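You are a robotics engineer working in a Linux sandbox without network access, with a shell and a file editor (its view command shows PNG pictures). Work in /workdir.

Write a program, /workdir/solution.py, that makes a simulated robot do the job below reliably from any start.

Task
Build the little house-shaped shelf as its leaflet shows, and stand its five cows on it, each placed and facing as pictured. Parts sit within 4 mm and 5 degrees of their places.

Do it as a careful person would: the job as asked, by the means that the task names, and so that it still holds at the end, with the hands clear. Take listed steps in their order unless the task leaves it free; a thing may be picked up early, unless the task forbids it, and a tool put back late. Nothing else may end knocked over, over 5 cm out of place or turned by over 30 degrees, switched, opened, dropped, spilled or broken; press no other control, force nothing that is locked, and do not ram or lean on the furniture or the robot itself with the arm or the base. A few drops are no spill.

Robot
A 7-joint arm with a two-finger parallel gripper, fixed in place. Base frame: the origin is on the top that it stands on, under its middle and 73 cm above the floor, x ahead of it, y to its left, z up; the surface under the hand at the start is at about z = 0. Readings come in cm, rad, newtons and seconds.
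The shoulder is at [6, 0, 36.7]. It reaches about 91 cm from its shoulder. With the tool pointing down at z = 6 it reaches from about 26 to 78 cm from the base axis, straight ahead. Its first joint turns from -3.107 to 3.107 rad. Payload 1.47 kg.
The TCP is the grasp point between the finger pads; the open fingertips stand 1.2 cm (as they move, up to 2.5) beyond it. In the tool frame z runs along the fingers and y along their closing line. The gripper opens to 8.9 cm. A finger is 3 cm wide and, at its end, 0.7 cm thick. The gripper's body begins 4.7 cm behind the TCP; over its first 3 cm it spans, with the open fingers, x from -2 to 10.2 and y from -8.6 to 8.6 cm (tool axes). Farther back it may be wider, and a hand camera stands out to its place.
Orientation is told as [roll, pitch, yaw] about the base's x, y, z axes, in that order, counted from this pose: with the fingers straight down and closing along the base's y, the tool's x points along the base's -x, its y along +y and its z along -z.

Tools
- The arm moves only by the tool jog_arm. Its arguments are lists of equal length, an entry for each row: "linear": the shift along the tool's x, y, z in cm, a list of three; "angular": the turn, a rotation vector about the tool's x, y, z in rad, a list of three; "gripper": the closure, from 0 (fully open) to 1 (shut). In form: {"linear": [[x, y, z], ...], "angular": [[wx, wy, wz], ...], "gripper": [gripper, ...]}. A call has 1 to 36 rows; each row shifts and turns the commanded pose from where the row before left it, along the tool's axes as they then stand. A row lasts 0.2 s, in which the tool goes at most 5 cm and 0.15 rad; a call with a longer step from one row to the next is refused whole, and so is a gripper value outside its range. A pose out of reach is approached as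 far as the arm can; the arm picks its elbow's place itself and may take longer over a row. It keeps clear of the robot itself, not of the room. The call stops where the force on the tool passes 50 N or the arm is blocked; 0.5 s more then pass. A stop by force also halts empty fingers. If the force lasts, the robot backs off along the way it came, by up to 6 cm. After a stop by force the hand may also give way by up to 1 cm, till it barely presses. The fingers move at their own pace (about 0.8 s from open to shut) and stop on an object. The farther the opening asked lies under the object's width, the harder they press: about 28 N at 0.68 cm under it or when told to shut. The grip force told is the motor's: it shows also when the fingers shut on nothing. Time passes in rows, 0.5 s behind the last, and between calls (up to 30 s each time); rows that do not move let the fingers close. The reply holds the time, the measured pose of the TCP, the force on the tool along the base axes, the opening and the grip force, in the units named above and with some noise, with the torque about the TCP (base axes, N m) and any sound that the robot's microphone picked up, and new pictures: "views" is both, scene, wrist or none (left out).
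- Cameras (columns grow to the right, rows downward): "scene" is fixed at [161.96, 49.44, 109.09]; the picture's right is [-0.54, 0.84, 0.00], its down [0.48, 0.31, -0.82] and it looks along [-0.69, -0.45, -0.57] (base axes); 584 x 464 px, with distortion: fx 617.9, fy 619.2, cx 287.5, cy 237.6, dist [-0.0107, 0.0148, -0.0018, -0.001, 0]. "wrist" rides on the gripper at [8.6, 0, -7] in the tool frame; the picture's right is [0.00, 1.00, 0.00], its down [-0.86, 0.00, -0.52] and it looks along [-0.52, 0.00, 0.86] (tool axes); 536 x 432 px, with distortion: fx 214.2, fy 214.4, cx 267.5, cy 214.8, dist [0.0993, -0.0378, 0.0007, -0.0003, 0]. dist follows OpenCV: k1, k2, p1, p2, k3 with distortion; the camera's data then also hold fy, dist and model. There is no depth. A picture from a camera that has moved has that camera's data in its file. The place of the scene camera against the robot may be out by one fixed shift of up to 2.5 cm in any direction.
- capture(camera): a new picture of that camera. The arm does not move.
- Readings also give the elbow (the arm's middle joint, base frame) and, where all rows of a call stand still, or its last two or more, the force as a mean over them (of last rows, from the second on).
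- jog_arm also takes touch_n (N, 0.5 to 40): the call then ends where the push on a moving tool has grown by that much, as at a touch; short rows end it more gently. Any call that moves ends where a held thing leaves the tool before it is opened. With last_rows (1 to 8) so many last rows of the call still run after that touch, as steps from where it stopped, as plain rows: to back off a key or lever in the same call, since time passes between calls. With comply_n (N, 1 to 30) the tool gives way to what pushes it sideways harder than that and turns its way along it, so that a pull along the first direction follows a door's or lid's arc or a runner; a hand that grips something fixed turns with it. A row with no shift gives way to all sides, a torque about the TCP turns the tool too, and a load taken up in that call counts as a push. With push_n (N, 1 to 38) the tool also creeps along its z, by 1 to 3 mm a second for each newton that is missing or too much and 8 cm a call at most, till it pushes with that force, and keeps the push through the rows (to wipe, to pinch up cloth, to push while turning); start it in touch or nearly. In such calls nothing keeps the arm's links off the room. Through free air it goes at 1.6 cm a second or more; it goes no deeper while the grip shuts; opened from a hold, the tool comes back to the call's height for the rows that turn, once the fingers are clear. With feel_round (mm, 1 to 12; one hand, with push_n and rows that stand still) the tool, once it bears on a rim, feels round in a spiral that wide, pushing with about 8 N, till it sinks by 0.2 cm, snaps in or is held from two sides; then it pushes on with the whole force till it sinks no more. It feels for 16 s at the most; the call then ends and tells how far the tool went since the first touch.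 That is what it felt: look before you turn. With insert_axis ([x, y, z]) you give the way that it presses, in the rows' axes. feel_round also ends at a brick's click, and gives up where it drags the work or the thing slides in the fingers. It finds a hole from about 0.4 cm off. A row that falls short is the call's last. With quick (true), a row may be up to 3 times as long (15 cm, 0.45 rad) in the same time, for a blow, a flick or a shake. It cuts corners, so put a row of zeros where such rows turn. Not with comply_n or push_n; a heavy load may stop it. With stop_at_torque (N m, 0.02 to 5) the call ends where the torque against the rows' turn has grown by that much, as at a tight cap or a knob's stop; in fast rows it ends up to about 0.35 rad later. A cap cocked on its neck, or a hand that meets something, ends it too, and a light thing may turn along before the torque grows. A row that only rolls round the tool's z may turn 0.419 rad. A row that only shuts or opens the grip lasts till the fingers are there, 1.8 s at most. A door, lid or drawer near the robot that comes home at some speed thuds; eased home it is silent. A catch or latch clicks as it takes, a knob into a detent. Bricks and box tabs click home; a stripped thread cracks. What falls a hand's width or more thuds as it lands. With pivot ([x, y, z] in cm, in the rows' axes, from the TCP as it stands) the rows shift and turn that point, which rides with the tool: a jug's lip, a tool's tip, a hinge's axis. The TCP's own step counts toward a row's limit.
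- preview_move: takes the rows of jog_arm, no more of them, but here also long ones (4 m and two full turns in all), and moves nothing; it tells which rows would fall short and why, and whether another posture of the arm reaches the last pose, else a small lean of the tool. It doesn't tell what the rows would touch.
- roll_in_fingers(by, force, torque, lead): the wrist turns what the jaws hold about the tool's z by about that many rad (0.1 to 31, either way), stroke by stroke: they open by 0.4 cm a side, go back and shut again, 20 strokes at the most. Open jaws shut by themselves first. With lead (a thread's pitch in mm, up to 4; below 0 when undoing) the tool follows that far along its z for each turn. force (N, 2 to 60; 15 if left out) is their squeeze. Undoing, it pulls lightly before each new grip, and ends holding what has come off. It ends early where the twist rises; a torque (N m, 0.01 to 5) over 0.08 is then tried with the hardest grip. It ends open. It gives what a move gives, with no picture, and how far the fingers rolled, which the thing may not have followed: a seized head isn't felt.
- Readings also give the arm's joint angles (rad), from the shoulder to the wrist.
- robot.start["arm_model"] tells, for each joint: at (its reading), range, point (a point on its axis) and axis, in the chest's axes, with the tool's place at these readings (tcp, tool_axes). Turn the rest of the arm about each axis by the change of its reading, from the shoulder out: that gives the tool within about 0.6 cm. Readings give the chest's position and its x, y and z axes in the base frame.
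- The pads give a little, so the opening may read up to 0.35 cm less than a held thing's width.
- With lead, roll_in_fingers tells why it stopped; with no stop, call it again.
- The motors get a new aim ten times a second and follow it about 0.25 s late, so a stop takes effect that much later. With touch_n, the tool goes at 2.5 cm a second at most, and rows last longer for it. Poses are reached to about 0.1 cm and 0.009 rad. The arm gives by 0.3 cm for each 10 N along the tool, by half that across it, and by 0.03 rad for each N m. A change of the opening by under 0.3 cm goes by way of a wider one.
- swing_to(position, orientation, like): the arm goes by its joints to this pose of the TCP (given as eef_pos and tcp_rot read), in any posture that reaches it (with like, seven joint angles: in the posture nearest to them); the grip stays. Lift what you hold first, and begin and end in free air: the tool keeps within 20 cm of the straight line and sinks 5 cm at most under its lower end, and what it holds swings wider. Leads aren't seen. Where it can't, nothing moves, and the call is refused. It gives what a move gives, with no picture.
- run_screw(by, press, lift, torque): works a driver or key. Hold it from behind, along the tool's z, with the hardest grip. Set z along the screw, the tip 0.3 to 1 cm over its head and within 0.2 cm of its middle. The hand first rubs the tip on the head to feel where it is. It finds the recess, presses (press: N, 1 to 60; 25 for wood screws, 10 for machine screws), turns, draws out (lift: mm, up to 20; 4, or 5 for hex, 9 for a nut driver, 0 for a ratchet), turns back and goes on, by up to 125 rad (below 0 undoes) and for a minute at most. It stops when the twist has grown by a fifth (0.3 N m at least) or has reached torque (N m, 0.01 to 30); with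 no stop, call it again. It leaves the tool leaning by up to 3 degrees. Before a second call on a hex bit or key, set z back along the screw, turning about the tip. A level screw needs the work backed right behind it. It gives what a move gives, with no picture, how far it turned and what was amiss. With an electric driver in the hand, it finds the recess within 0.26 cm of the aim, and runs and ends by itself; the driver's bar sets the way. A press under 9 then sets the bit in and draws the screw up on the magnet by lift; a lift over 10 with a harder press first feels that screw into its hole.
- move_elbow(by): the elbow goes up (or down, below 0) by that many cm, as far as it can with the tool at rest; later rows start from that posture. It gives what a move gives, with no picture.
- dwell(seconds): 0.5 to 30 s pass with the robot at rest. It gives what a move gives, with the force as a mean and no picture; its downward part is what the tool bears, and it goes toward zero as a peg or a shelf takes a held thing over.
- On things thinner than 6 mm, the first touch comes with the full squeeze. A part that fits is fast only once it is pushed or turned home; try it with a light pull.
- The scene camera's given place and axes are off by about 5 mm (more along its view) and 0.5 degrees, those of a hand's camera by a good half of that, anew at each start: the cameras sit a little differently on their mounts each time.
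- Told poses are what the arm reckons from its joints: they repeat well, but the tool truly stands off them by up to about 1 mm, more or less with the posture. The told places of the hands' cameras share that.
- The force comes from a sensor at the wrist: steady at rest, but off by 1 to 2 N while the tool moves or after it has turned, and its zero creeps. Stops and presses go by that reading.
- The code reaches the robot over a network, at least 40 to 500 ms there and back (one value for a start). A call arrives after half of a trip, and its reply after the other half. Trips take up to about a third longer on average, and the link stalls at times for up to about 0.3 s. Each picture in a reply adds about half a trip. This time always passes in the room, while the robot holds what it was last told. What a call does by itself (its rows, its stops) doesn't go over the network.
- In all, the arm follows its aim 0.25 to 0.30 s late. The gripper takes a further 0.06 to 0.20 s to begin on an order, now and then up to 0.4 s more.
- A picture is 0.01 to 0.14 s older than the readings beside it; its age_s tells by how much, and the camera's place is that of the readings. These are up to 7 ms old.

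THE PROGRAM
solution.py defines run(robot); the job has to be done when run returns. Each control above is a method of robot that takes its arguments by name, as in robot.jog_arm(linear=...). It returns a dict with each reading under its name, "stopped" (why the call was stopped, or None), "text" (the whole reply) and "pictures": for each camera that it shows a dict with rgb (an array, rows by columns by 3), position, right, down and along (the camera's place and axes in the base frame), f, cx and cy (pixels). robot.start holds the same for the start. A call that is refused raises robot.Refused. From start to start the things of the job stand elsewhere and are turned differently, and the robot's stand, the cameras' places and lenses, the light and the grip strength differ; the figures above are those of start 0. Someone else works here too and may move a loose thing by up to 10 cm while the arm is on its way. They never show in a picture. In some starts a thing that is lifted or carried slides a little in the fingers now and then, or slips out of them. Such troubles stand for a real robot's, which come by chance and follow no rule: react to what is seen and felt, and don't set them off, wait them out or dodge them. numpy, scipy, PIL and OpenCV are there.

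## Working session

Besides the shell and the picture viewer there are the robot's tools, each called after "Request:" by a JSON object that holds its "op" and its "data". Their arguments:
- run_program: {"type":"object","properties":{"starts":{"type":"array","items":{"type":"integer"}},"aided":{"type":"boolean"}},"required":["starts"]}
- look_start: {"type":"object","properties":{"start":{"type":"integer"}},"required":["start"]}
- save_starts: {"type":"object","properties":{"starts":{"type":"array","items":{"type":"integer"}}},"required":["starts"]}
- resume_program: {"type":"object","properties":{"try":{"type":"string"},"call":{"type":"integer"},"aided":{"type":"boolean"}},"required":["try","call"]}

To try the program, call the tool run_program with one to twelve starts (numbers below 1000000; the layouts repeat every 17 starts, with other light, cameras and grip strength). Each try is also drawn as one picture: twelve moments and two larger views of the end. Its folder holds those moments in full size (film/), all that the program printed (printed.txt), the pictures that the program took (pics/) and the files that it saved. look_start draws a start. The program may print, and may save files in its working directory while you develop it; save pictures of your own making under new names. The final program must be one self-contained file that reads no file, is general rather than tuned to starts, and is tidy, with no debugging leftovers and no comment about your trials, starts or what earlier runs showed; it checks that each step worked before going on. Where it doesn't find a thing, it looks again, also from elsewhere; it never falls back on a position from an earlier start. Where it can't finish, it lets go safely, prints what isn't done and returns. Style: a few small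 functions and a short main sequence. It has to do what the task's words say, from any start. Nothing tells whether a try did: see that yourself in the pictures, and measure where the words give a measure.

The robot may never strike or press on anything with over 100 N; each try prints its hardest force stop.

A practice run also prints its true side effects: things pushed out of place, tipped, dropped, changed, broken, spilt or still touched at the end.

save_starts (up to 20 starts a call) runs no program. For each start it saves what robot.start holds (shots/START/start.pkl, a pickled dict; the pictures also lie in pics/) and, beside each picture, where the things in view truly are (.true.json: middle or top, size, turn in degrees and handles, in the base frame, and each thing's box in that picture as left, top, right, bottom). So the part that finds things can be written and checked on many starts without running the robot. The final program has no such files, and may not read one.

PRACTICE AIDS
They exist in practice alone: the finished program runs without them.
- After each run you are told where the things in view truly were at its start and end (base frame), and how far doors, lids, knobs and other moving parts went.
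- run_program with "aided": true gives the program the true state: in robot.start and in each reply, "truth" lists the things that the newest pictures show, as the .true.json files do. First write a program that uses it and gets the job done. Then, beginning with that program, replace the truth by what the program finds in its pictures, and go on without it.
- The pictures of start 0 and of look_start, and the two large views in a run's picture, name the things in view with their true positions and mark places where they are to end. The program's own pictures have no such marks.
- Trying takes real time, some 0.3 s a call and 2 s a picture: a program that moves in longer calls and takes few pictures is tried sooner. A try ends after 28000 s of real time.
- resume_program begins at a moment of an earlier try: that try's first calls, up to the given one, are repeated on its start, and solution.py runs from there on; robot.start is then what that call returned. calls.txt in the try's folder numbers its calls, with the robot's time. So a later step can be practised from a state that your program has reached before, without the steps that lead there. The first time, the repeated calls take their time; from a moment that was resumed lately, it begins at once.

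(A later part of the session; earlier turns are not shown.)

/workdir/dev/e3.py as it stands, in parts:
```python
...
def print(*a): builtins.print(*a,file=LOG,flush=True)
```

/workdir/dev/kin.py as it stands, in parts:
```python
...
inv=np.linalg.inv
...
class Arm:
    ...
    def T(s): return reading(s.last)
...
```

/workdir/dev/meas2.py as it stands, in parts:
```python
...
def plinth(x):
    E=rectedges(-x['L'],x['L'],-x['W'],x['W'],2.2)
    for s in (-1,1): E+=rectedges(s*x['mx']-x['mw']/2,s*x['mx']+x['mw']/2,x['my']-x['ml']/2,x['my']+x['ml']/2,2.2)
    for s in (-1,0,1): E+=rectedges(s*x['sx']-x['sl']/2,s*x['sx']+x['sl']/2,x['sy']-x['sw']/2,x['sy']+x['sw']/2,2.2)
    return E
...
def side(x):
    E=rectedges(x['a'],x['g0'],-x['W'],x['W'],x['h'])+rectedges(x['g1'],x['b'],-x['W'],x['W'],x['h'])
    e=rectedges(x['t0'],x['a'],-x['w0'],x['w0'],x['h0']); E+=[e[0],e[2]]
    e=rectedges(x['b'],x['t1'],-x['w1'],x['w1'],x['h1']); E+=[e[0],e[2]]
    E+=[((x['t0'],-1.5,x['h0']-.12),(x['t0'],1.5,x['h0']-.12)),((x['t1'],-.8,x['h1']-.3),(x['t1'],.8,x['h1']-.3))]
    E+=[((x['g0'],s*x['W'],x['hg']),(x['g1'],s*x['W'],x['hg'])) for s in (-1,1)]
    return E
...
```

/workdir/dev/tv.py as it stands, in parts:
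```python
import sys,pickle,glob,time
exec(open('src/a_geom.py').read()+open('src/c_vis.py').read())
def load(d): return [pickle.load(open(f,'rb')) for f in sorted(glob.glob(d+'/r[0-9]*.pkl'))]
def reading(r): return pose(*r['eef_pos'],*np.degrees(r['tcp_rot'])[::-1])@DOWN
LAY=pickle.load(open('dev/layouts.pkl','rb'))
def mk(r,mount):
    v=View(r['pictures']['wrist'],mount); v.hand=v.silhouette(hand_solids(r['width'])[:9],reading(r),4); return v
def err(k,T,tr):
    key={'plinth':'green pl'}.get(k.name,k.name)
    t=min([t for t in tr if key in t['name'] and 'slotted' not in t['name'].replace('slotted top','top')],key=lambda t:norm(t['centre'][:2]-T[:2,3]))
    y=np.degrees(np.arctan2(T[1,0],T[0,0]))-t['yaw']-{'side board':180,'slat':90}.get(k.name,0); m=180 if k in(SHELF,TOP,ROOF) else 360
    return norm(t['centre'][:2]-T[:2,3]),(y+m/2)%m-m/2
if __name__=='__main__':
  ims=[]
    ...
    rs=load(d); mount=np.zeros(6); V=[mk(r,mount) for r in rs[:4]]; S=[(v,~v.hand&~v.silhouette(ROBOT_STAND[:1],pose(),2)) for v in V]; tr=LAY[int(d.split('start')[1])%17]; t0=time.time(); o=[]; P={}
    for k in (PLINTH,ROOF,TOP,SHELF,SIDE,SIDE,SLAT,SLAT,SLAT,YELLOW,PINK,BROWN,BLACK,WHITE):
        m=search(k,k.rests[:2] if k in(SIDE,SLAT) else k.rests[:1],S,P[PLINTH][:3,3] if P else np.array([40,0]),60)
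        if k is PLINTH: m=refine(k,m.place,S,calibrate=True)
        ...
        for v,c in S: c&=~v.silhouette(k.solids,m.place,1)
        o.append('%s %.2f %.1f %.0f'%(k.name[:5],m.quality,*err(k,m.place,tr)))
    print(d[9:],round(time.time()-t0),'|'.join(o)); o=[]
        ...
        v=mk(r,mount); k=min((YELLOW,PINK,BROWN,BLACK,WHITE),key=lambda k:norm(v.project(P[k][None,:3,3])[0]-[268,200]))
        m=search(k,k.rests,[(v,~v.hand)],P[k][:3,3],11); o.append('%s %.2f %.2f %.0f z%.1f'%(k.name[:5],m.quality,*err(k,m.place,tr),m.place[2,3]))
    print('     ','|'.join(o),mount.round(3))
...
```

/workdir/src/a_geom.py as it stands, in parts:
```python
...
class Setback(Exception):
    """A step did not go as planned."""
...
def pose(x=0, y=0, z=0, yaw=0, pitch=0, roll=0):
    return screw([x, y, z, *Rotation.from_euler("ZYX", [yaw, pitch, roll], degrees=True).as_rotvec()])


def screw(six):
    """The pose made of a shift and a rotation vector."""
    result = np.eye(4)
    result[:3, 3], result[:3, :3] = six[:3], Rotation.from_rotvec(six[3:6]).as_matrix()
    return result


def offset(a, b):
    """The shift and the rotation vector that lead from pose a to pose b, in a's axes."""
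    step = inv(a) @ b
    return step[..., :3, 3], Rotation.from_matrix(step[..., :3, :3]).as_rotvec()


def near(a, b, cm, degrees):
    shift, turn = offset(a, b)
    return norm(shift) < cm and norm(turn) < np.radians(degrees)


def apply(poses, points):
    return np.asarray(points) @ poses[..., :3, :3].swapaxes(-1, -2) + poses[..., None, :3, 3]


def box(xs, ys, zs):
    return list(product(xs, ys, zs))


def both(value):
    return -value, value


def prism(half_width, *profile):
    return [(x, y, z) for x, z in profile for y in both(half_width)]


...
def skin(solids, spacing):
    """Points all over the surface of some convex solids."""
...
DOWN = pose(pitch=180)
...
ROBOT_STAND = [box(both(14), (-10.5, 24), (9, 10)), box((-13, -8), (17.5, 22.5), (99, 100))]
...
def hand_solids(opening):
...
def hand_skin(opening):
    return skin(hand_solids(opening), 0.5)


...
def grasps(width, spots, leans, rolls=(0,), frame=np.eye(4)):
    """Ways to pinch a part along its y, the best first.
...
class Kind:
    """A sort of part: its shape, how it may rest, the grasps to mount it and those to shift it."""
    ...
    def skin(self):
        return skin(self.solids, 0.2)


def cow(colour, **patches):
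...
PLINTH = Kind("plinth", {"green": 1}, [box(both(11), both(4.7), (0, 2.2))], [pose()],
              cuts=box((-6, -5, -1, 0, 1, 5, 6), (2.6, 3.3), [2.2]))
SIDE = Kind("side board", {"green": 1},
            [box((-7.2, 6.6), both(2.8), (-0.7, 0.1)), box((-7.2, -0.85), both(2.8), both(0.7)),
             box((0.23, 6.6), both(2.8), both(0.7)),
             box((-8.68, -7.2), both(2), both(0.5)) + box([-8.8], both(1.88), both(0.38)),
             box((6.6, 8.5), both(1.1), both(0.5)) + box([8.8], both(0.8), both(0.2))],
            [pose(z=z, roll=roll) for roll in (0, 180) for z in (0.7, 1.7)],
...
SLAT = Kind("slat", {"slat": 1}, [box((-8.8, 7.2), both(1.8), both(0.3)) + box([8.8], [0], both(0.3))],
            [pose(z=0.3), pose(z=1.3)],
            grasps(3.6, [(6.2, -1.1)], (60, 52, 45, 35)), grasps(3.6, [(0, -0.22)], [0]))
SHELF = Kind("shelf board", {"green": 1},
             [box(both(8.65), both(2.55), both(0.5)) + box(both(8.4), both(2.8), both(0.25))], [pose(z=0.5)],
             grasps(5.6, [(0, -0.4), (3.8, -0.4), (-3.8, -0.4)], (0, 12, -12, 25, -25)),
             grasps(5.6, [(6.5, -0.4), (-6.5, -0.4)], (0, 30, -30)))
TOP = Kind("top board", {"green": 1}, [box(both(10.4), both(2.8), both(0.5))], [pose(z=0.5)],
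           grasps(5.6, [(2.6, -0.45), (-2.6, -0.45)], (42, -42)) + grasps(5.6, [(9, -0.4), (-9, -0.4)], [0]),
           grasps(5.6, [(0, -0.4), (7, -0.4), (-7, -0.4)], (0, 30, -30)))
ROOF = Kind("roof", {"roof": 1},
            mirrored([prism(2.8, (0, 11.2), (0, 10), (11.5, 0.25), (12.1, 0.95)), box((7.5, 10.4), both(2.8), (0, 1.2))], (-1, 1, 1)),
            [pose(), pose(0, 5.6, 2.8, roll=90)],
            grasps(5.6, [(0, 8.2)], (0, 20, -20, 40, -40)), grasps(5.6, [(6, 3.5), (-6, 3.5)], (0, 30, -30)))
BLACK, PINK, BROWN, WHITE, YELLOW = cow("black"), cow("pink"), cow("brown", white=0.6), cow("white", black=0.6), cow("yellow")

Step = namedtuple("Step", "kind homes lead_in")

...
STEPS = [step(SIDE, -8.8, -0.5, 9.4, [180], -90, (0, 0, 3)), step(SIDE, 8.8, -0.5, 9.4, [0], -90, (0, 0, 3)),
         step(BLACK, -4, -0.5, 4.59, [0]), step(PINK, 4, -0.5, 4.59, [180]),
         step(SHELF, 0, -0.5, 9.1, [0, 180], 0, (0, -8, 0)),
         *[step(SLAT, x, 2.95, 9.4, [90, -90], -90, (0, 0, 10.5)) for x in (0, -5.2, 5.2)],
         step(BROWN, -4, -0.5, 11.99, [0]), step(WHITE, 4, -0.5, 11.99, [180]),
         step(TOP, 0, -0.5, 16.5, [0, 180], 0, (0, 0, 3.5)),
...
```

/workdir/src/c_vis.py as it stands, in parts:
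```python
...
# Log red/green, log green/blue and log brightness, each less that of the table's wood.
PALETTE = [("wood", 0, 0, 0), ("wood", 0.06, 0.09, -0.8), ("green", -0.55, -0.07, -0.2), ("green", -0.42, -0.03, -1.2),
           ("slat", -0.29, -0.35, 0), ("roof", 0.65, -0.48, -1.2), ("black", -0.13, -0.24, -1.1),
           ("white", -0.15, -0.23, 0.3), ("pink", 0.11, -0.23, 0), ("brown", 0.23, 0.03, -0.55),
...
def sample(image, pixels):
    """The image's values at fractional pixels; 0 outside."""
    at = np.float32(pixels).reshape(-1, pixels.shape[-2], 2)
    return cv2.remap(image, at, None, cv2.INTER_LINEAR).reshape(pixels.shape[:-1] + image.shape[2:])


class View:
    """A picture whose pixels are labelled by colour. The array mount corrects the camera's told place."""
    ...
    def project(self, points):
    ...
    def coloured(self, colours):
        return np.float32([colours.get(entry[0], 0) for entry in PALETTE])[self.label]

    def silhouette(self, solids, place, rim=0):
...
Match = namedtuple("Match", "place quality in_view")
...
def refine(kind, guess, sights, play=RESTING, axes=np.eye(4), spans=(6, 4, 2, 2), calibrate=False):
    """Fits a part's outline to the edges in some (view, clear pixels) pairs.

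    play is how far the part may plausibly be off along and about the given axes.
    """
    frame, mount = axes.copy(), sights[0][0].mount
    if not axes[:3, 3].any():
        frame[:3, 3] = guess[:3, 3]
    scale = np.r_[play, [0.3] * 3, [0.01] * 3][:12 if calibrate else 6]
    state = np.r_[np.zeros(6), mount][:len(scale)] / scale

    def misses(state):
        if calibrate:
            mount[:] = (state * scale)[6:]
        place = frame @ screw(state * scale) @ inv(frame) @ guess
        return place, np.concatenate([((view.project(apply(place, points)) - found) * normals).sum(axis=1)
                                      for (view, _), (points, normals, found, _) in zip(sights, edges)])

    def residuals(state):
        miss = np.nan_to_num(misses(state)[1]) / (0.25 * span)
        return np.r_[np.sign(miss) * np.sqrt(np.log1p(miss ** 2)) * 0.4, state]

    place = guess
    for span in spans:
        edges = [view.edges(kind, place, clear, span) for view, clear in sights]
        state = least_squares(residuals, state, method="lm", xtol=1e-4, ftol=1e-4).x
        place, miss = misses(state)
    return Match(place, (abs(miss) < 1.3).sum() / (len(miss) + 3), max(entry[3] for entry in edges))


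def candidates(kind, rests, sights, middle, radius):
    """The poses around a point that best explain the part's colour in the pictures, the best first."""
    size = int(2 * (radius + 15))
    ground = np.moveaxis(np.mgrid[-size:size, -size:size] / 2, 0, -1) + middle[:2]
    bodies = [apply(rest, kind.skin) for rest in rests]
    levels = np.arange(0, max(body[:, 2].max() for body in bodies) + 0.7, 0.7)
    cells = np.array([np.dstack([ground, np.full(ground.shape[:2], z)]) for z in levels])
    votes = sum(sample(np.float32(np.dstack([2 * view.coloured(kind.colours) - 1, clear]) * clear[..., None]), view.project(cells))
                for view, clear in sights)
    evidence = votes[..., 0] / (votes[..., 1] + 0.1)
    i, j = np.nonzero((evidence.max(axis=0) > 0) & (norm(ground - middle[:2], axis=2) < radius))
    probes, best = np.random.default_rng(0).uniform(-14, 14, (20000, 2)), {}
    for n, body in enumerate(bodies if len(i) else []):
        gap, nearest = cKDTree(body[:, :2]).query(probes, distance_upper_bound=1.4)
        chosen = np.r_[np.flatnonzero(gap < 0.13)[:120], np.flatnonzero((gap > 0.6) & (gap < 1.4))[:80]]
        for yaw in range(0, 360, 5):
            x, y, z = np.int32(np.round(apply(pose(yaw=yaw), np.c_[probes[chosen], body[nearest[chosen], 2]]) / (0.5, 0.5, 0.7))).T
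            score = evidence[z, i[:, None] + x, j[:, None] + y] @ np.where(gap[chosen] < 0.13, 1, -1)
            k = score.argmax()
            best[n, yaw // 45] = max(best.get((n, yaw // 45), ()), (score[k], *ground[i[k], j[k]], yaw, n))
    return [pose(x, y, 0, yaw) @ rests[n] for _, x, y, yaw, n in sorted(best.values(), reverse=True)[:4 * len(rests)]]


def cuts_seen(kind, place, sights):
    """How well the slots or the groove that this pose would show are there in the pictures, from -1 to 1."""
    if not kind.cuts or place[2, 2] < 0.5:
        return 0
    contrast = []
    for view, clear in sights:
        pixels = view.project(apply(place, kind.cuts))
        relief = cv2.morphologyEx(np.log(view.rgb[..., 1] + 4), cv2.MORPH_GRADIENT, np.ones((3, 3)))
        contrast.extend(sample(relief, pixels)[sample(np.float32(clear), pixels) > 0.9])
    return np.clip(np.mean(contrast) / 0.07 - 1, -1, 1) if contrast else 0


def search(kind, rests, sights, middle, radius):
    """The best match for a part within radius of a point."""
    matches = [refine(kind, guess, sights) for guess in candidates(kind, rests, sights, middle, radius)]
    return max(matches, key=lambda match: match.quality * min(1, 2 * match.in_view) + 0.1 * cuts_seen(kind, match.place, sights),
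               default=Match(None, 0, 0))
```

View /workdir/v/a1.png

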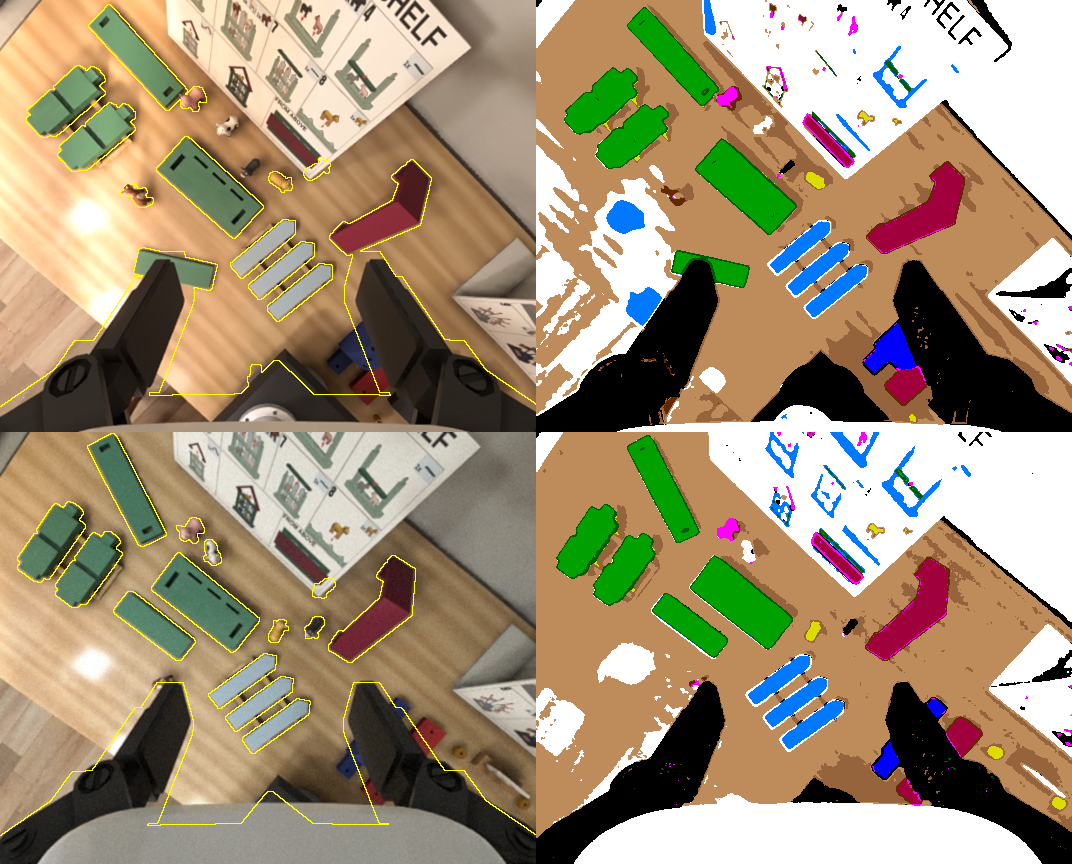

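```bash
cd /workdir; cat > dev/ed.py <<'EOF'
def sub(f,a,b):
    f='/workdir/'+(f if '/' in f else 'src/'+f); s=open(f).read(); assert s.count(a)==1,(s.count(a),a); open(f,'w').write(s.replace(a,b))
def cut(f,a,z,b):
    f='/workdir/'+(f if '/' in f else 'src/'+f); s=open(f).read(); assert s.count(a)==1,(s.count(a),a); i=s.index(a); j=s.index(z,i+1) if z else len(s); open(f,'w').write(s[:i]+b+s[j:])
EOF
cat > /tmp/p.py <<'EOF'
from ed import *
cut('c_vis.py','def candidates','def cuts_seen','''def candidates(kind, rest, sights, middle, radius):
    """The poses around a point that best explain where the part's colour is in the pictures."""
    body = apply(rest, kind.skin)
    cell = max(0.5, abs(body).max() / 22)
    size = int(radius / cell) + 30
    ground = np.moveaxis(np.mgrid[-size:size, -size:size] * cell, 0, -1) + middle[:2]
    cells = np.array([np.dstack([ground, np.full(ground.shape[:2], z)]) for z in np.arange(0, body[:, 2].max() + cell, cell)])
    votes = sum(sample(np.float32(np.dstack([view.coloured(kind.colours) * clear, clear])), view.project(cells))
                for view, clear in sights)
    share = (votes[..., 0] + 0.02) / (votes[..., 1] + 0.1)
    i, j = np.nonzero((share.max(axis=0) > 0.5) & (norm(ground - middle[:2], axis=2) < radius))
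    probes = np.random.default_rng(0).uniform(-28, 28, (20000, 2))
    gap, nearest = cKDTree(body[:, :2] / cell).query(probes, distance_upper_bound=3)

    def mean_share(chosen, yaw):
        x, y, z = np.int32(np.round(apply(pose(yaw=yaw), np.c_[probes[chosen], body[nearest[chosen], 2] / cell][:100]))).T
        return share[z, i[:, None] + x, j[:, None] + y].mean(axis=1)

    yaws, spots = np.arange(0, 360, 5), ground[i, j]
    score = np.array([mean_share(gap < 0.3, yaw) * (1 - mean_share(abs(gap - 2) < 0.8, yaw)) ** 2 for yaw in yaws])
    for _ in range(6 if len(spots) else 0):
        turn, spot = np.unravel_index(score.argmax(), score.shape)
        yield pose(*spots[spot], 0, yaws[turn]) @ rest
        score[np.ix_(np.cos(np.radians(yaws - yaws[turn])) > 0.6, norm(spots - spots[spot], axis=1) < 6 * cell)] = 0


''')
cut('c_vis.py','def search',None,'''def search(kind, rests, sights, middle, radius):
    """The best match for a part within radius of a point."""
    matches = [refine(kind, guess, sights) for rest in rests for guess in candidates(kind, rest, sights, middle, radius)]
    return max(matches, default=Match(None, 0, 0),
               key=lambda match: match.quality * min(1, 1.5 * match.in_view) + 0.1 * cuts_seen(kind, match.place, sights))


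''')
sub('c_vis.py','''    return Match(place, (abs(miss) < 1.3).sum() / (len(miss) + 3), max(entry[3] for entry in edges))''','''    inside = np.concatenate([view.coloured(kind.colours)[view.silhouette(kind.solids, place) & clear] for view, clear in sights])
    quality = (abs(miss) < 1.3).sum() / (len(miss) + 3) * min(1, 3 * (inside == 1).sum() / (len(inside) + 1))
    return Match(place, quality, max(entry[3] for entry in edges))''')
sub('c_vis.py','("wood", 0.06, 0.09, -0.8)','("wood", 0.06, 0.09, -0.6)')
sub('c_vis.py','("black", -0.13, -0.24, -1.1)','("black", -0.08, -0.15, -1)')
sub('a_geom.py','cow("brown", white=0.6), cow("white", black=0.6), cow("yellow")','''cow("brown", white=0.4), cow("white", black=0.4), cow("yellow")
LEAFLET = Kind("leaflet", {"white": 1, "slat": 0.5}, [prism(21, (-9.65, 0), (3.85, 26.5), (4, 26.4), (-9.4, 0))], [pose()])
WALL = [box((12, 16), both(60), (59, 60))]''')
sub('a_geom.py','return skin(self.solids, 0.2)','return skin(self.solids, 0.25)')
sub('dev/tv.py','(PLINTH,ROOF,TOP','(PLINTH,LEAFLET,ROOF,TOP')
sub('dev/tv.py','np.array([40,0]),60)','np.array([40,0]),42 if k is LEAFLET else 60)')
sub('dev/tv.py',"reading(r),4);","reading(r),4); v.hand[355:]=True;")
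sub('dev/tv.py',"'slat':90}","'slat':90,'leaflet':90}")
sub('dev/tv.py',"key=lambda t:norm(t['centre'][:2]-T[:2,3]))","key=lambda t:norm(t['centre'][:2]-T[:2,3]),default=tr[0])")
sub('dev/tv.py',"        o.append('%s %.2f %.1f %.0f'","        if 'cow' in k.name or k is LEAFLET or m.quality<.7 or max(np.abs(err(k,m.place,tr)))>1.5: o.append('%s %.2f %.1f %.0f'")
sub('dev/tv.py',"o.append('%s %.2f %.2f %.0f z%.1f'%(k.name[:5],m.quality,*err(k,m.place,tr),m.place[2,3]))","o.append('%s %.2f %.1f %.0f'%(k.name[:2],m.quality,*err(k,m.place,tr)))")
EOF
export PYTHONPATH=dev OMP_NUM_THREADS=1; python /tmp/p.py; (python dev/tv.py 0 > /tmp/o0 2>&1 & python dev/tv.py 1 > /tmp/o1 2>&1; wait); cat /tmp/o0 /tmp/o1
```

```text
Traceback (most recent call last):
  File "/workdir/dev/tv.py", line 2, in <module>
    exec(open('src/a_geom.py').read()+open('src/c_vis.py').read())
    ~~~~^^^^^^^^^^^^^^^^^^^^^^^^^^^^^^^^^^^^^^^^^^^^^^^^^^^^^^^^^^
  File "<string>", line 10, in <module>
ModuleNotFoundError: No module named 'cv2'
Traceback (most recent call last):
  File "/workdir/dev/tv.py", line 2, in <module>
    exec(open('src/a_geom.py').read()+open('src/c_vis.py').read())
    ~~~~^^^^^^^^^^^^^^^^^^^^^^^^^^^^^^^^^^^^^^^^^^^^^^^^^^^^^^^^^^
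  File "<string>", line 10, in <module>
ModuleNotFoundError: No module named 'cv2'
```

```bash
cd /workdir; export OMP_NUM_THREADS=1; (python dev/tv.py 0 > /tmp/o0 2>&1 & python dev/tv.py 1 > /tmp/o1 2>&1; wait); cat /tmp/o0 /tmp/o1 | sed 's/\[.*//'
```

```text
start1 16 leafl 0.81 0.5 -0|yello 0.74 0.5 -0|pink  0.80 0.5 -1|brown 0.66 0.2 -3|black 0.72 0.5 0|white 0.75 0.4 -0
      bl 0.77 0.3 -1|pi 0.87 0.3 0|br 0.64 0.1 -0|wh 0.75 0.3 -1|ye 0.69 0.4 2 
start7 17 leafl 0.75 0.5 -0|yello 0.80 0.4 -1|pink  0.79 0.3 -1|brown 0.76 0.7 1|black 0.83 0.4 0|white 0.80 0.1 -3
      bl 0.81 0.4 1|pi 0.81 0.4 -1|br 0.78 0.4 2|wh 0.87 0.3 -1|ye 0.77 0.4 -2 
start13 17 leafl 0.74 0.5 -0|yello 0.71 0.4 2|pink  0.70 0.2 1|brown 0.67 0.4 -6|black 0.70 0.5 -3|white 0.77 0.4 2
      bl 0.78 0.6 0|pi 0.78 0.4 -1|br 0.68 0.6 -0|wh 0.74 0.5 0|ye 0.75 0.5 0 
start2 16 leafl 0.77 0.3 -0|yello 0.77 0.3 -3|pink  0.62 0.2 -2|brown 0.62 0.2 -3|black 0.74 0.3 -1|white 0.76 0.1 -1
      bl 0.81 0.1 -0|pi 0.69 0.0 2|br 0.70 0.1 -1|wh 0.84 0.1 -2|ye 0.79 0.2 1 
start5 16 leafl 0.91 33.7 -5|yello 0.78 0.1 -0|pink  0.82 0.1 0|brown 0.70 0.3 3|black 0.84 0.2 0|white 0.83 0.0 1
      bl 0.88 0.0 0|pi 0.80 0.1 1|br 0.69 0.2 -2|wh 0.84 0.1 1|ye 0.80 0.0 -1 
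start9 16 leafl 0.80 0.4 0|yello 0.79 0.3 3|pink  0.80 0.2 2|brown 0.78 0.2 -1|black 0.78 0.3 -1|white 0.82 0.2 2
      bl 0.83 0.2 -1|pi 0.79 0.4 -3|br 0.83 0.2 -1|wh 0.84 0.3 -2 
start4 17 leafl 0.79 0.3 0|yello 0.78 0.3 3|pink  0.58 0.4 -1|brown 0.76 0.2 -2|black 0.67 0.3 -1|white 0.48 29.2 -87
      bl 0.75 0.3 -0|pi 0.58 0.2 1|br 0.75 0.0 0|bl 0.67 0.2 -1|ye 0.74 0.2 3 
start12 16 leafl 0.88 0.4 -0|yello 0.78 0.3 -3|pink  0.77 0.4 2|brown 0.61 0.5 -2|black 0.70 0.3 0|white 0.84 0.4 1
      bl 0.73 0.1 -0|pi 0.85 0.1 -0|br 0.74 0.3 -2|wh 0.88 0.2 -2|ye 0.82 0.1 -1 
start15 16 leafl 0.93 28.1 7|yello 0.68 0.4 6|pink  0.66 0.6 2|brown 0.72 0.2 0|black 0.76 0.4 2|white 0.83 0.4 -1
      bl 0.79 0.2 1|pi 0.77 0.2 1|br 0.80 0.1 -1|wh 0.87 0.2 -0|ye 0.69 0.1 1 
start3 17 leafl 0.76 0.4 0|yello 0.78 0.2 1|pink  0.85 0.4 0|brown 0.71 0.4 -0|black 0.70 0.3 1|white 0.78 0.3 -0
      bl 0.80 0.1 -0|pi 0.82 0.2 -1|br 0.69 0.2 -2|wh 0.84 0.2 -0|ye 0.79 0.1 2 
start6 17 leafl 0.80 0.2 -0|yello 0.69 0.1 0|pink  0.81 0.1 -1|brown 0.67 0.2 -1|black 0.79 0.2 -0|white 0.73 0.0 1
      bl 0.78 0.1 0|pi 0.76 0.1 -3|br 0.79 0.1 -1|wh 0.82 0.1 2|ye 0.82 0.2 -2 
```

```bash
cd /workdir; cat > src/b_arm.py <<'EOF'
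# ---------------------------------------------------------------- the arm

class Arm:
    """The robot's kinematics and its plain moves."""

    def __init__(self, robot):
        self.robot, self.reply, self.closure = robot, robot.start, 0.0
        self.model = {key: np.array(robot.start["arm_model"][key], float) for key in ("at", "range", "axis", "point")}
        self.model["axis"] /= norm(self.model["axis"], axis=1)[:, None]
        self.model["point"] += robot.start["chest position"]
        self.first = self.aim = self.tool

    @property
    def tool(self):
        return pose(*self.reply["eef_pos"], *np.degrees(self.reply["tcp_rot"])[::-1]) @ DOWN

    @property
    def joints(self):
        return np.array(self.reply["joint angles"])

    @property
    def opening(self):
        return round(self.reply["width"], 1)

    def forward(self, postures):
        """The tool's poses, and the joints' axes and places, for some postures."""
        moved, axes, points = np.tile(np.eye(4), (len(postures), 1, 1)), [], []
        for axis, point, angles in zip(self.model["axis"], self.model["point"], (postures - self.model["at"]).T):
            axes.append(moved[:, :3, :3] @ axis)
            points.append(apply(moved, [point])[:, 0])
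            moved[:, :3, :3] = moved[:, :3, :3] @ Rotation.from_rotvec(np.outer(angles, axis)).as_matrix()
            moved[:, :3, 3] = points[-1] - moved[:, :3, :3] @ point
        return moved @ self.first, np.stack(axes, 1), np.stack(points, 1)

    def solve(self, goals):
        """Elbow-up postures for some poses of the tool, and which of them get there with ease."""
        goals = np.array(goals)
        low, high = self.model["range"].T + [[0.08], [-0.08]]
        low[[1, 3, 5]] = -0.9, 0.3, 0.25
        wrist = apply(goals, [(0, 0, -24)])[:, 0] - self.model["point"][0]
        postures, keenness = np.tile([0, 0.3, 0, 1.6, 0, 1.2, 0], (len(goals), 1)), np.array([1, 1, 0.4, 1, 1, 1, 1])
        postures[:, 0] = np.arctan2(wrist[:, 1], wrist[:, 0])
        for turn in range(50):
            tools, axes, points = self.forward(postures)
            miss = np.c_[(goals - tools)[:, :3, 3] / 30, Rotation.from_matrix((goals @ inv(tools))[:, :3, :3]).as_rotvec()]
            if turn < 3:
                postures[:, 6] += (miss[:, 3:] * axes[:, 6]).sum(axis=1)
                continue
            slopes = np.dstack([np.cross(axes, tools[:, None, :3, 3] - points) / 30, axes]) * keenness[:, None]
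            change = (slopes @ np.linalg.solve(slopes.swapaxes(1, 2) @ slopes + 0.002 * np.eye(6), miss[..., None]))[..., 0] * keenness
            postures += change / np.maximum(1, abs(change).max(axis=1) / 0.3)[:, None]
            postures[:, :6] = np.clip(postures, low, high)[:, :6]
        postures[:, 6] = (postures[:, 6] + np.pi) % (2 * np.pi) - np.pi
        return np.clip(postures, low, high), (abs(miss).max(axis=1) < 0.002) & (abs(postures[:, 6]) < high[6])

    def rows(self, poses, **options):
        """Goes through the poses, one a row. Returns why it stopped early, or None."""
        for first in range(0, len(poses), 36):
            batch = np.array([self.aim, *poses[first:first + 36]])
            shifts, turns = offset(batch[:-1], batch[1:])
            self.reply = self.robot.jog_arm(linear=shifts.tolist(), angular=turns.tolist(),
                                            gripper=[self.closure] * len(shifts), **options)
            self.aim = self.tool if self.reply["stopped"] else batch[-1]
            if self.reply["stopped"]:
                break
        return self.reply["stopped"]

    def follow(self, postures):
        """Takes the tool along a dense path of postures."""
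        poses = np.array([self.aim, *self.forward(postures)[0]])
        shifts, turns = offset(poses[:-1], poses[1:])
        swing = abs(np.diff(postures, axis=0, prepend=postures[:1])).max(axis=1)
        time = np.cumsum(np.max([norm(shifts, axis=1) / 3, norm(turns, axis=1) / 0.1, swing / 0.12], axis=0))
        stopped = self.rows(poses[1:][np.r_[np.flatnonzero(np.diff(time // 1)), -1]])
        if stopped:
            raise Setback(stopped)

    def line(self, goal, pace=1.5, **options):
        """Goes straight to the goal at pace cm a row. Returns why it stopped early, or None."""
        six = np.r_[offset(self.aim, goal)]
        n = int(max(norm(six[:3]) / pace, norm(six[3:]) / 0.05)) + 1
        return self.rows([self.aim @ screw(six * (i + 1) / n) for i in range(n)], **options)

    def open(self, width):
        self.closure = float(np.clip(1 - width / 8.88, 0, 1))
        self.rows([self.aim] * 4)


EOF
cat > dev/tight.py <<'EOF'
exec(open('src/a_geom.py').read())
done=[skin(PLINTH.solids,.15)]
for s in STEPS:
    P=np.vstack(done); o=[]
    for h in s.homes[:2 if s.kind is SLAT else 1]:
      for g in s.kind.firm:
        H=[ConvexHull(x).equations for x in hand_solids(g.width+.6)]; r=[]
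        for up in ((0,.4,.8) if s.kind is SLAT else (0,)):
            Q=apply(inv(pose(z=up)@h@g.tool),P); r.append(min((Q@e[:,:3].T+e[:,3]).max(1).min() for e in H))
        o.append('/'.join('%.1f'%x for x in r))
    print(s.kind.name,' '.join(o))
    done.append(apply(s.homes[0],skin(s.kind.solids,.15)))
EOF
python dev/tight.py; python -c "
import pickle,numpy as np
print(np.round(pickle.load(open('shots/0/start.pkl','rb'))['arm_model']['range'],2).tolist())"
```

```text
side board 5.6 5.8 4.5 7.3 7.5 7.3 5.6 5.8 5.4 7.3 7.5 7.3 5.6 6.2 5.5 7.3 7.7 7.3 5.6 6.2 5.5 7.3 7.7 7.3
side board 0.6 0.5 -0.8 0.6 0.6 1.1 1.7 3.7 -0.8 3.1 5.6 1.2 5.6 6.2 5.4 7.3 7.7 7.3 5.6 6.2 5.4 7.3 7.7 7.3
black cow -0.1 0.5 0.5 0.5 0.5 -0.7 0.4 0.4 0.8 0.8 -0.1 0.9 0.9 0.8 0.8 -0.4 -0.4 -0.4 -0.4 -0.4 -0.9 -0.9 -0.9 -0.9 -0.9 -0.4 -0.5 -0.5 -0.4 -0.4
pink cow -0.1 0.5 0.5 0.5 0.5 -0.7 0.4 0.4 0.8 0.8 -0.1 0.9 0.9 0.8 0.8 -0.4 -0.4 -0.4 -0.4 -0.4 -0.9 -0.9 -0.9 -0.9 -0.9 -0.4 -0.5 -0.5 -0.4 -0.4
shelf board 0.3 2.0 -0.5 -0.4 0.5 1.3 0.4 0.2 -0.9 -1.1 1.9 1.3 1.4 1.5 -0.9 0.3 -0.5 2.0 0.5 -0.4 1.9 1.4 1.3 -0.9 1.5 1.3 0.2 0.4 -1.1 -0.9
slat 2.8/3.1/3.3 2.5/2.7/2.9 2.2/2.4/2.6 1.6/1.8/2.0 2.8/3.1/3.3 2.5/2.7/2.9 2.2/2.4/2.6 1.6/1.8/2.0 4.4/4.4/4.4 4.4/4.4/4.4 4.2/4.4/4.4 3.9/4.3/4.4 4.4/4.4/4.4 4.4/4.4/4.4 4.2/4.4/4.4 3.9/4.3/4.4
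slat -0.5/-0.3/-0.1 -0.7/-0.5/-0.5 -0.7/-0.6/-0.5 -0.7/-0.7/-0.6 -0.5/-0.3/-0.1 -0.7/-0.5/-0.5 -0.7/-0.6/-0.5 -0.7/-0.7/-0.6 -0.1/-0.1/0.1 -0.1/-0.1/-0.0 -0.0/-0.0/-0.0 -0.0/-0.0/-0.0 -0.1/-0.1/0.1 -0.1/-0.1/0.0 -0.0/-0.0/-0.0 -0.0/-0.0/-0.0
slat -0.5/-0.3/-0.1 -0.7/-0.5/-0.5 -0.7/-0.6/-0.5 -0.7/-0.7/-0.6 -0.5/-0.3/-0.1 -0.7/-0.5/-0.5 -0.7/-0.6/-0.5 -0.7/-0.7/-0.6 -0.1/-0.1/0.1 -0.1/-0.1/0.0 -0.0/-0.0/-0.0 -0.0/-0.0/-0.0 -0.1/-0.1/0.1 -0.1/-0.1/0.0 -0.0/-0.0/-0.0 -0.0/-0.0/-0.0
brown cow -0.7 0.1 -0.5 0.4 -0.6 -0.5 0.3 -0.6 0.5 -0.7 -0.9 -0.2 -0.5 0.2 -0.5 -0.7 0.1 -0.5 0.4 -0.6 -0.8 -0.8 -0.8 -0.7 -0.7 -0.9 -0.2 -0.5 0.2 -0.5
white cow -0.7 -0.6 0.0 -0.6 0.4 -0.5 -0.6 0.3 -0.7 0.5 -0.9 -0.5 -0.3 -0.5 0.2 -0.7 -0.6 0.0 -0.6 0.4 -0.8 -0.8 -0.8 -0.7 -0.7 -0.9 -0.5 -0.3 -0.5 0.2
top board 0.2 0.2 0.2 0.2 0.2 0.2 0.2 0.2 0.3 0.3 0.3 0.3
yellow cow 1.2 0.9 0.7 0.7 0.6 1.2 0.9 0.6 0.8 0.6 1.2 0.9 0.7 0.7 0.6 1.2 0.9 0.7 0.7 0.6 1.2 0.9 0.6 0.8 0.6 1.2 0.9 0.7 0.7 0.6
roof 3.6 4.0 3.9 3.7 3.7 3.6 4.0 3.9 3.7 3.7
[[-3.05, 3.05], [-2.02, 2.06], [-3.05, 3.05], [-0.05, 3.16], [-3.05, 3.05], [-1.66, 3.11], [-3.05, 3.05]]
```

```bash
cd /workdir; cat > src/d_bench.py <<'EOF'
# ---------------------------------------------------------------- the work table

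CELL = 0.2
SURE = 0.5


class Part:
    """A thing on the table. Once it is mounted, home is its pose on the plinth."""

    def __init__(self, kind):
        self.kind, self.place, self.home = kind, None, None


class Bench:
    """Keeps track of where the parts are, and moves the hand among them."""

    def __init__(self, robot):
        self.arm, self.mount = Arm(robot), np.zeros(6)
        self.parts = [Part(kind) for kind in (PLINTH, LEAFLET, ROOF, TOP, SHELF, SIDE, SIDE, SLAT, SLAT, SLAT,
                                              YELLOW, PINK, BROWN, WHITE, BLACK)]
        self.plinth, self.leaflet = self.parts[:2]
        self.fixtures = skin(ROBOT_STAND, 0.4)
        self.held, self.in_hand, self.first_places = None, None, []

    def others(self, *left_out):
        return [part for part in self.parts if part.place is not None and part not in (self.held, *left_out)]

    def house(self):
        return [part for part in self.parts if part.home is not None]

    def move(self, part, place):
        part.place = place
        for member in self.house() if part is self.plinth else ():
            member.place = place @ member.home

    def heights(self, margin, left_out=()):
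        """A map of how high the things on the table stand, widened by the margin."""
        points = np.vstack([self.fixtures] + [apply(part.place, part.kind.skin) for part in self.others(*left_out)])
        heights = np.zeros((1200, 1200), np.float32)
        np.maximum.at(heights, cells(points), np.float32(points[:, 2] + margin))
        return cv2.dilate(heights, cv2.getStructuringElement(cv2.MORPH_ELLIPSE, (2 * round(margin / CELL) + 1,) * 2))

    def can_reach(self, tools, opening, heights):
        """Which poses of the tool are clear of everything and in reach, also from a little above."""
        good = above(heights, np.array(tools), hand_skin(opening))
        for lift in (0, 5):
            if good.any():
                good[good] = self.arm.solve(pose(z=lift) @ np.array(tools)[good])[1]
        return good

    def travel(self, goal):
        """Goes up, across and down to the goal, no higher than the things in between demand."""
        arm, heights = self.arm, self.heights(2)
        body = hand_skin(arm.opening)[::2]
        if self.held:
            body = np.vstack([body, apply(self.in_hand, self.held.kind.skin[::5])])
        lifts = np.array([pose(z=z) for z in range(40)])
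        up, down = arm.solve(lifts @ arm.aim)[0], arm.solve(lifts @ goal)[0]
        for column, wrist in ((up, arm.joints[6]), (down, down[0, 6])):
            column[:, 6] = np.clip(np.unwrap(np.r_[wrist, column[:, 6]])[1:], -3, 3)
        for level in range(0, 50, 2):
            i, j = np.int32(np.clip([level - arm.aim[2, 3], level - goal[2, 3]], 0, 39))
            if above(np.maximum(heights, 1.5), arm.forward(np.linspace(up[i], down[j], 60))[0], body).all():
                corners = np.vstack([up[:i + 1], down[j::-1]])
                return arm.follow(np.vstack([np.linspace(a, b, int(norm(b - a) * 300) + 2) for a, b in zip(corners, corners[1:])]))
        raise Setback("there is no free way for the hand")

    def view(self):
        arm = self.arm
        arm.rows([arm.aim], views="wrist")
        view = View(arm.reply["pictures"]["wrist"], self.mount)
        view.hand = view.silhouette(hand_solids(arm.opening)[:8], arm.tool, 4)
        view.hand[355:] = True
        return view

    def look_at(self, point, distance, bearing=0, leans=(20, 0, 35)):
        """A picture of a point from about that far. At bearing 0 the camera is on the hand's outer side."""
        outward = np.degrees(np.arctan2(point[1], point[0] - 6))
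        tools = [pose(*point, outward + 180 + bearing + turn, lean) @ pose(z=distance + back) @ DOWN
                 for back, turn, lean in product((0, 8, 20, 35), (0, 40, -40, 80, -80), leans)]
        good = self.can_reach(tools, self.arm.opening, self.heights(3))
        if not good.any():
            raise Setback("there is no place to look from")
        self.travel(tools[good.argmax()])
        return self.view()

    def sights(self, part, views, place=None):
        """Pairs each view with its pixels where nothing hides the part or may be taken for it."""
        result = []
        for view in views:
            hidden, eye = view.hand.copy(), view.told[:3, 3]
            for other in self.others(part):
                middle = apply(other.place, other.kind.skin).mean(axis=0)
                if (place is None or other.kind.colours == part.kind.colours
                        or middle[2] > place[2, 3] and norm(middle - eye) < norm(place[:3, 3] - eye)):
                    hidden |= view.silhouette(other.kind.solids, other.place, 1)
            if self.held not in (None, part):
                hidden |= view.silhouette(self.held.kind.solids, self.arm.tool @ self.in_hand, 2)
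            result.append((view, ~hidden))
        return result

    def find(self, part, views, middle, radius):
        """Searches the views for a part; notes its place and tells whether it is there."""
        match = search(part.kind, part.kind.rests, self.sights(part, views), middle, radius)
        if match.quality > SURE and match.in_view > 0.4:
            self.move(part, match.place)
            return True
        return False

    def check(self, part, view, place, **freedom):
        """Fits a part that should be close to the given place."""
        return refine(part.kind, place, self.sights(part, [view], place), **freedom)

    def survey(self):
        """Finds the plinth, calibrates the hand camera on it, and finds everything else."""
        arm = self.arm
        scene = View(arm.robot.start["pictures"]["scene"], np.zeros(6))
        ground = np.array(box(range(-85, 86), range(-85, 86), [1]))
        green = ground[(sample(scene.coloured(PLINTH.colours), scene.project(ground)) > 0.9) & (norm(ground, axis=1) < 85)]
        middle = np.median(green, axis=0) if len(green) > 50 else arm.tool[:3, 3]
        arm.line(pose(z=41 - arm.aim[2, 3]) @ arm.aim, 3)
        views = []
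        for turn in (-50, -20, 10, 40):
            self.travel(pose(6, yaw=np.degrees(np.arctan2(middle[1], middle[0] - 6)) + turn) @ pose(42, 0, 41, 180, 26) @ DOWN)
            views.append(self.view())
        if not (self.find(self.plinth, views, middle, 50) and self.find(self.leaflet, views, self.plinth.place[:3, 3], 45)):
            raise Setback("the plinth or the leaflet is nowhere to be seen")
        self.fixtures = np.vstack([self.fixtures, apply(self.leaflet.place, skin(WALL, 0.5))])
        for bearing, distance, lean in ((-100, 18, 35), (-20, 14, 0), (50, 14, 30), (130, 18, 5)):
            views.append(self.look_at(self.plinth.place[:3, 3], distance, bearing, (lean, 15)))
        self.plinth.place = refine(PLINTH, self.plinth.place, self.sights(self.plinth, views), calibrate=True).place
        for part in self.parts[2:]:
            self.find(part, views, self.plinth.place[:3, 3], 60)
        for part in self.parts[2:]:
            if part.place is None:
                self.seek(part, self.plinth.place[:3, 3])
        self.first_places = [(part.kind, part.place) for part in self.others(self.leaflet)]

    def seek(self, part, middle):
        """Looks for a part close up, first at the given point and then farther and farther from it."""
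        ring = [apply(pose(*middle[:2], yaw=yaw), [(reach, 0, 1)])[0] for reach in (16, 36) for yaw in range(0, 360, 1440 // reach)]
        for point, distance in [((*middle[:2], 1), 15)] + [(point, 24) for point in ring if 22 < norm(point) < 88]:
            if self.find(part, [self.look_at(point, distance)], np.array(point), distance):
                return
        raise Setback(f"the {part.kind.name} is nowhere to be seen")


def cells(points):
    return tuple(np.moveaxis(np.clip(np.int32(points[..., :2] / CELL + 600), 0, 1199), -1, 0))


def above(heights, poses, body):
    """For each pose, whether all of the body's points stay above the height map."""
    return np.array([(points[:, 2] > heights[cells(points)]).all() for points in (apply(place, body) for place in poses)])


# ---------------------------------------------------------------- planning

PLAY_AT_PICKING, PLAY_AT_RELEASE = 1.6, 0.5


def usable(bench, part, options, places, heights):
    """For each place of the part, which of the grasps the hand can take there."""
    good = np.zeros((len(places), len(options)), bool)
    for width in {grasp.width for grasp in options}:
        which = [grasp.width == width for grasp in options]
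        tools = [place @ grasp.tool for place in places for grasp in options if grasp.width == width]
        good[:, which] = bench.can_reach(tools, width + PLAY_AT_PICKING, heights).reshape(len(places), -1)
    return good


def ways_to_mount(bench, part, step):
    """The (grasp, home) pairs with which the hand fits into the house as it now stands."""
    house = np.vstack([PLINTH.skin] + [apply(member.home, member.kind.skin) for member in bench.house()])
    ways = []
    for grasp, home in product(part.kind.firm, step.homes):
        points = apply(inv(step.shy @ home @ grasp.tool), house)
        faces = [ConvexHull(solid).equations for solid in hand_solids(grasp.width + PLAY_AT_RELEASE)]
        if min((face[:, :3] @ points.T + face[:, 3:]).max(axis=0).min() for face in faces) > step.room:
            ways.append((grasp, home))
    heights = bench.heights(1, [part, bench.plinth, *bench.house()])
    for shift in (pose(), step.lead_in):
        tools = [bench.plinth.place @ shift @ home @ grasp.tool for grasp, home in ways]
        ways = [way for way, good in zip(ways, bench.can_reach(tools, 6, heights)) if good]
    return ways


def parking_places(bench, part):
    """Free places in easy reach where a part can be put down to be taken anew."""
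    taken = [apply(other.place, other.kind.skin) for other in bench.others(part)]
    racks = [(kind, place) for kind, place in bench.first_places if kind in (SIDE, SLAT)]
    places = [place @ pose(yaw=yaw) for kind, place in racks for yaw in (0, 180)
              if kind is part.kind and not any(near(place, other.place, 5, 181) for other in bench.others(part))]
    taken = cKDTree(np.vstack([bench.fixtures] + taken + [apply(place, kind.skin) for kind, place in racks])[:, :2])
    table = ConvexHull([place[:2, 3] for _, place in bench.first_places]).equations
    spots = np.array([spot for spot in product(range(-70, 71, 2), repeat=2)
                      if 36 < norm(spot) < 68 and (table @ (*spot, 1)).max() < 2])
    spots = spots[np.argsort(-taken.query(spots)[0])[:40:4]]
    free = [pose(*spot, 0, yaw) @ part.kind.rests[0] for spot in spots for yaw in range(0, 360, 20)]
    return places + [place for place in free if taken.query(apply(place, part.kind.skin[::25])[:, :2])[0].min() > 2.5][:70]


def plan(bench, part, step):
    """Chooses a grasp, with the part's home if it can be mounted with it, or else with a place to park it."""
    ways, options = ways_to_mount(bench, part, step), part.kind.firm + part.kind.rough
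    firm = [grasp for grasp, _ in ways]
    maps = [bench.heights(margin, [part]) for margin in (1.2, 0.4)]
    for heights in maps:
        for n in np.flatnonzero(usable(bench, part, firm, [part.place], heights)):
            return *ways[n], None
    places = parking_places(bench, part)
    places = [place for place, good in zip(places, usable(bench, part, firm, places, maps[0])) if good.any()]
    for heights in maps if places else []:
        now = [options[n] for n in np.flatnonzero(usable(bench, part, options, [part.place], heights))]
        for n, m in np.argwhere(usable(bench, part, now, places, heights).T):
            return now[n], None, places[m]
    raise Setback(f"the hand cannot get at the {part.kind.name}")


EOF
cat > dev/p.py <<'EOF'
from ed import *
cut('a_geom.py','Step = namedtuple',None,'''Step = namedtuple("Step", "kind homes lead_in shy room")


def step(kind, x, y, z, yaws, pitch=0, lead_in=(0, 0, 1.5), shy=0, room=0.25):
    """A part's place on the plinth, with the turns that look alike, and from where it goes in."""
    return Step(kind, [pose(x, y, z, yaw, pitch) for yaw in yaws], pose(*lead_in), pose(z=shy), room)


STEPS = [step(SIDE, -8.8, -0.5, 9.4, [180], -90, (0, 0, 3)), step(SIDE, 8.8, -0.5, 9.4, [0], -90, (0, 0, 3)),
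         step(BLACK, -4, -0.5, 4.59, [0]), step(PINK, 4, -0.5, 4.59, [180]),
         step(SHELF, 0, -0.5, 9.1, [0, 180], 0, (0, -8, 0), room=1),
         *[step(SLAT, x, 2.95, 9.4, [90, -90], -90, (0, 0, 10.5), 0.6, 0.1) for x in (-5.2, 5.2, 0)],
         step(BROWN, -4, -0.5, 11.99, [0]), step(WHITE, 4, -0.5, 11.99, [180]),
         step(TOP, 0, -0.5, 16.5, [0, 180], 0, (0, 0, 3.5), room=0.1),
         step(YELLOW, 0, -0.5, 19.39, [0]),
         step(ROOF, 0, -0.5, 17, [0, 180], 0, (0, 0, 2.5))]


''')
sub('a_geom.py','grasps(3.6, [(6.2, -1.1)], (60, 52, 45, 35))','grasps(3.6, [(6.6, -1.1), (7.1, -1.1)], (62, 55, 45, 35))')
EOF
python dev/p.py; cat > dev/tp.py <<'EOF'
import sys,pickle,glob,time
exec(''.join(open(f).read() for f in sorted(glob.glob('src/[a-d]_*.py'))))
LAY=pickle.load(open('dev/layouts.pkl','rb'))
def world(n):
    class R: start=pickle.load(open(f'shots/{n}/start.pkl','rb'))
    b=Bench(R); tr=list(LAY[n])
    for p in b.parts:
        k=p.kind; key={'plinth':'green pl'}.get(k.name,k.name); ts=[t for t in tr if key in t['name']]
        if not ts: p.place=pose(b.plinth.place[0,3],-58,0,-90); continue
        t=ts[0]; tr.remove(t)
        p.place=pose(*t['centre'][:2],0,t['yaw']+{'side board':180,'slat':90,'leaflet':90}.get(k.name,0))@k.rests[k in(SIDE,SLAT)]
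    b.fixtures=np.vstack([b.fixtures,apply(b.leaflet.place,skin(WALL,.5))]); b.first_places=[(p.kind,p.place) for p in b.others(b.leaflet)]
    return b
if __name__=='__main__':
  for n in map(int,sys.argv[1:]):
    b=world(n); o=[]; t0=time.time()
    for s in STEPS:
        p=min([p for p in b.parts if p.kind is s.kind and p.home is None],key=lambda p:abs(norm(p.place[:2,3])-50)); w=s.kind.name[:3]
        try:
            for i in range(3):
                g,h,park=plan(b,p,s); w+=':%d'%[x is g for x in p.kind.firm+p.kind.rough].index(True)
                if park is None: w+='b'*(h is not s.homes[0]); break
                w+='P'; p.place=park
        except Setback as e: w+=':FAIL(%d)'%len(ways_to_mount(b,p,s))
        p.home=s.homes[0]; p.place=b.plinth.place@p.home; o.append(w)
    print(n,round(time.time()-t0),' '.join(o),flush=True)
EOF
cat > dev/tp.sh <<'EOF'
export OMP_NUM_THREADS=1; (python dev/tp.py 0 2 4 6 8 10 12 14 16 > /tmp/o0 2>&1 & python dev/tp.py 1 3 5 7 9 11 13 15 > /tmp/o1 2>&1; wait); cat /tmp/o0 /tmp/o1 | sort -n -s
EOF
sh dev/tp.sh
```

```text
0 7 sid:0 sid:24P:0 bla:2 pin:1 she:12 sla:FAIL(18) sla:FAIL(16) sla:FAIL(26) bro:FAIL(0) whi:7 top:FAIL(24) yel:11 roo:0
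1 6 sid:0 sid:0 bla:0P:4 pin:1 she:12 sla:FAIL(18) sla:FAIL(18) sla:10b bro:FAIL(0) whi:11P:19 top:8 yel:0 roo:0
2 7 sid:0 sid:2P:0 bla:FAIL(6) pin:1 she:12 sla:FAIL(18) sla:FAIL(18) sla:FAIL(26) bro:FAIL(0) whi:7 top:8 yel:10 roo:0
3 7 sid:FAIL(16) sid:29P:0 bla:2 pin:13 she:1b sla:FAIL(18) sla:FAIL(18) sla:FAIL(26) bro:FAIL(0) whi:36P:19 top:2 yel:0 roo:0
4 6 sid:FAIL(8) sid:FAIL(22) bla:1P:4 pin:1 she:1b sla:1b sla:3b sla:FAIL(26) bro:FAIL(0) whi:0P:19 top:2 yel:0 roo:0
5 7 sid:FAIL(20) sid:24P:0 bla:12 pin:1 she:1b sla:10b sla:FAIL(18) sla:FAIL(26) bro:FAIL(0) whi:3P:7 top:19P:0 yel:0 roo:0
6 6 sid:0 sid:0 bla:48P:12 pin:11 she:12 sla:FAIL(18) sla:FAIL(18) sla:FAIL(26) bro:FAIL(0) whi:0P:19 top:0 yel:2 roo:0
7 8 sid:6 sid:11 bla:2 pin:6 she:12b sla:FAIL(18) sla:16P:0b sla:16P:0 bro:FAIL(1) whi:FAIL(0) top:1 yel:30P:0 roo:0
8 7 sid:FAIL(20) sid:24P:0 bla:3P:2 pin:1 she:12 sla:FAIL(18) sla:FAIL(18) sla:FAIL(26) bro:FAIL(0) whi:19 top:1 yel:11 roo:0
9 8 sid:6 sid:11 bla:4 pin:30P:1 she:11 sla:FAIL(18) sla:16P:0b sla:FAIL(26) bro:0P:18 whi:FAIL(0) top:0 yel:0 roo:FAIL(20)
10 6 sid:0 sid:24P:0 bla:12 pin:20P:1 she:13b sla:3b sla:FAIL(18) sla:FAIL(26) bro:FAIL(0) whi:19 top:0 yel:0 roo:0
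11 7 sid:6 sid:6 bla:2 pin:2P:3 she:1 sla:FAIL(18) sla:16P:0b sla:16P:0 bro:42P:18 whi:FAIL(0) top:4 yel:16 roo:2
12 7 sid:FAIL(10) sid:FAIL(22) bla:1P:2 pin:1 she:5 sla:FAIL(6) sla:1b sla:10b bro:FAIL(0) whi:4P:19 top:13P:0 yel:0 roo:5
13 6 sid:6 sid:11 bla:2 pin:30P:1 she:11b sla:0b sla:2b sla:16P:0 bro:FAIL(0) whi:0P:19 top:1 yel:1 roo:1
14 6 sid:0 sid:24P:0 bla:13P:7 pin:1 she:12 sla:11b sla:FAIL(18) sla:FAIL(26) bro:FAIL(0) whi:14P:19 top:8 yel:11 roo:0
15 9 sid:2 sid:FAIL(20) bla:2 pin:FAIL(6) she:1 sla:FAIL(2) sla:FAIL(14) sla:FAIL(20) bro:FAIL(0) whi:10P:19 top:FAIL(16) yel:FAIL(26) roo:0
16 6 sid:FAIL(12) sid:24P:0 bla:2 pin:1 she:1b sla:FAIL(18) sla:FAIL(18) sla:FAIL(26) bro:FAIL(0) whi:31P:19 top:8 yel:0 roo:0
```

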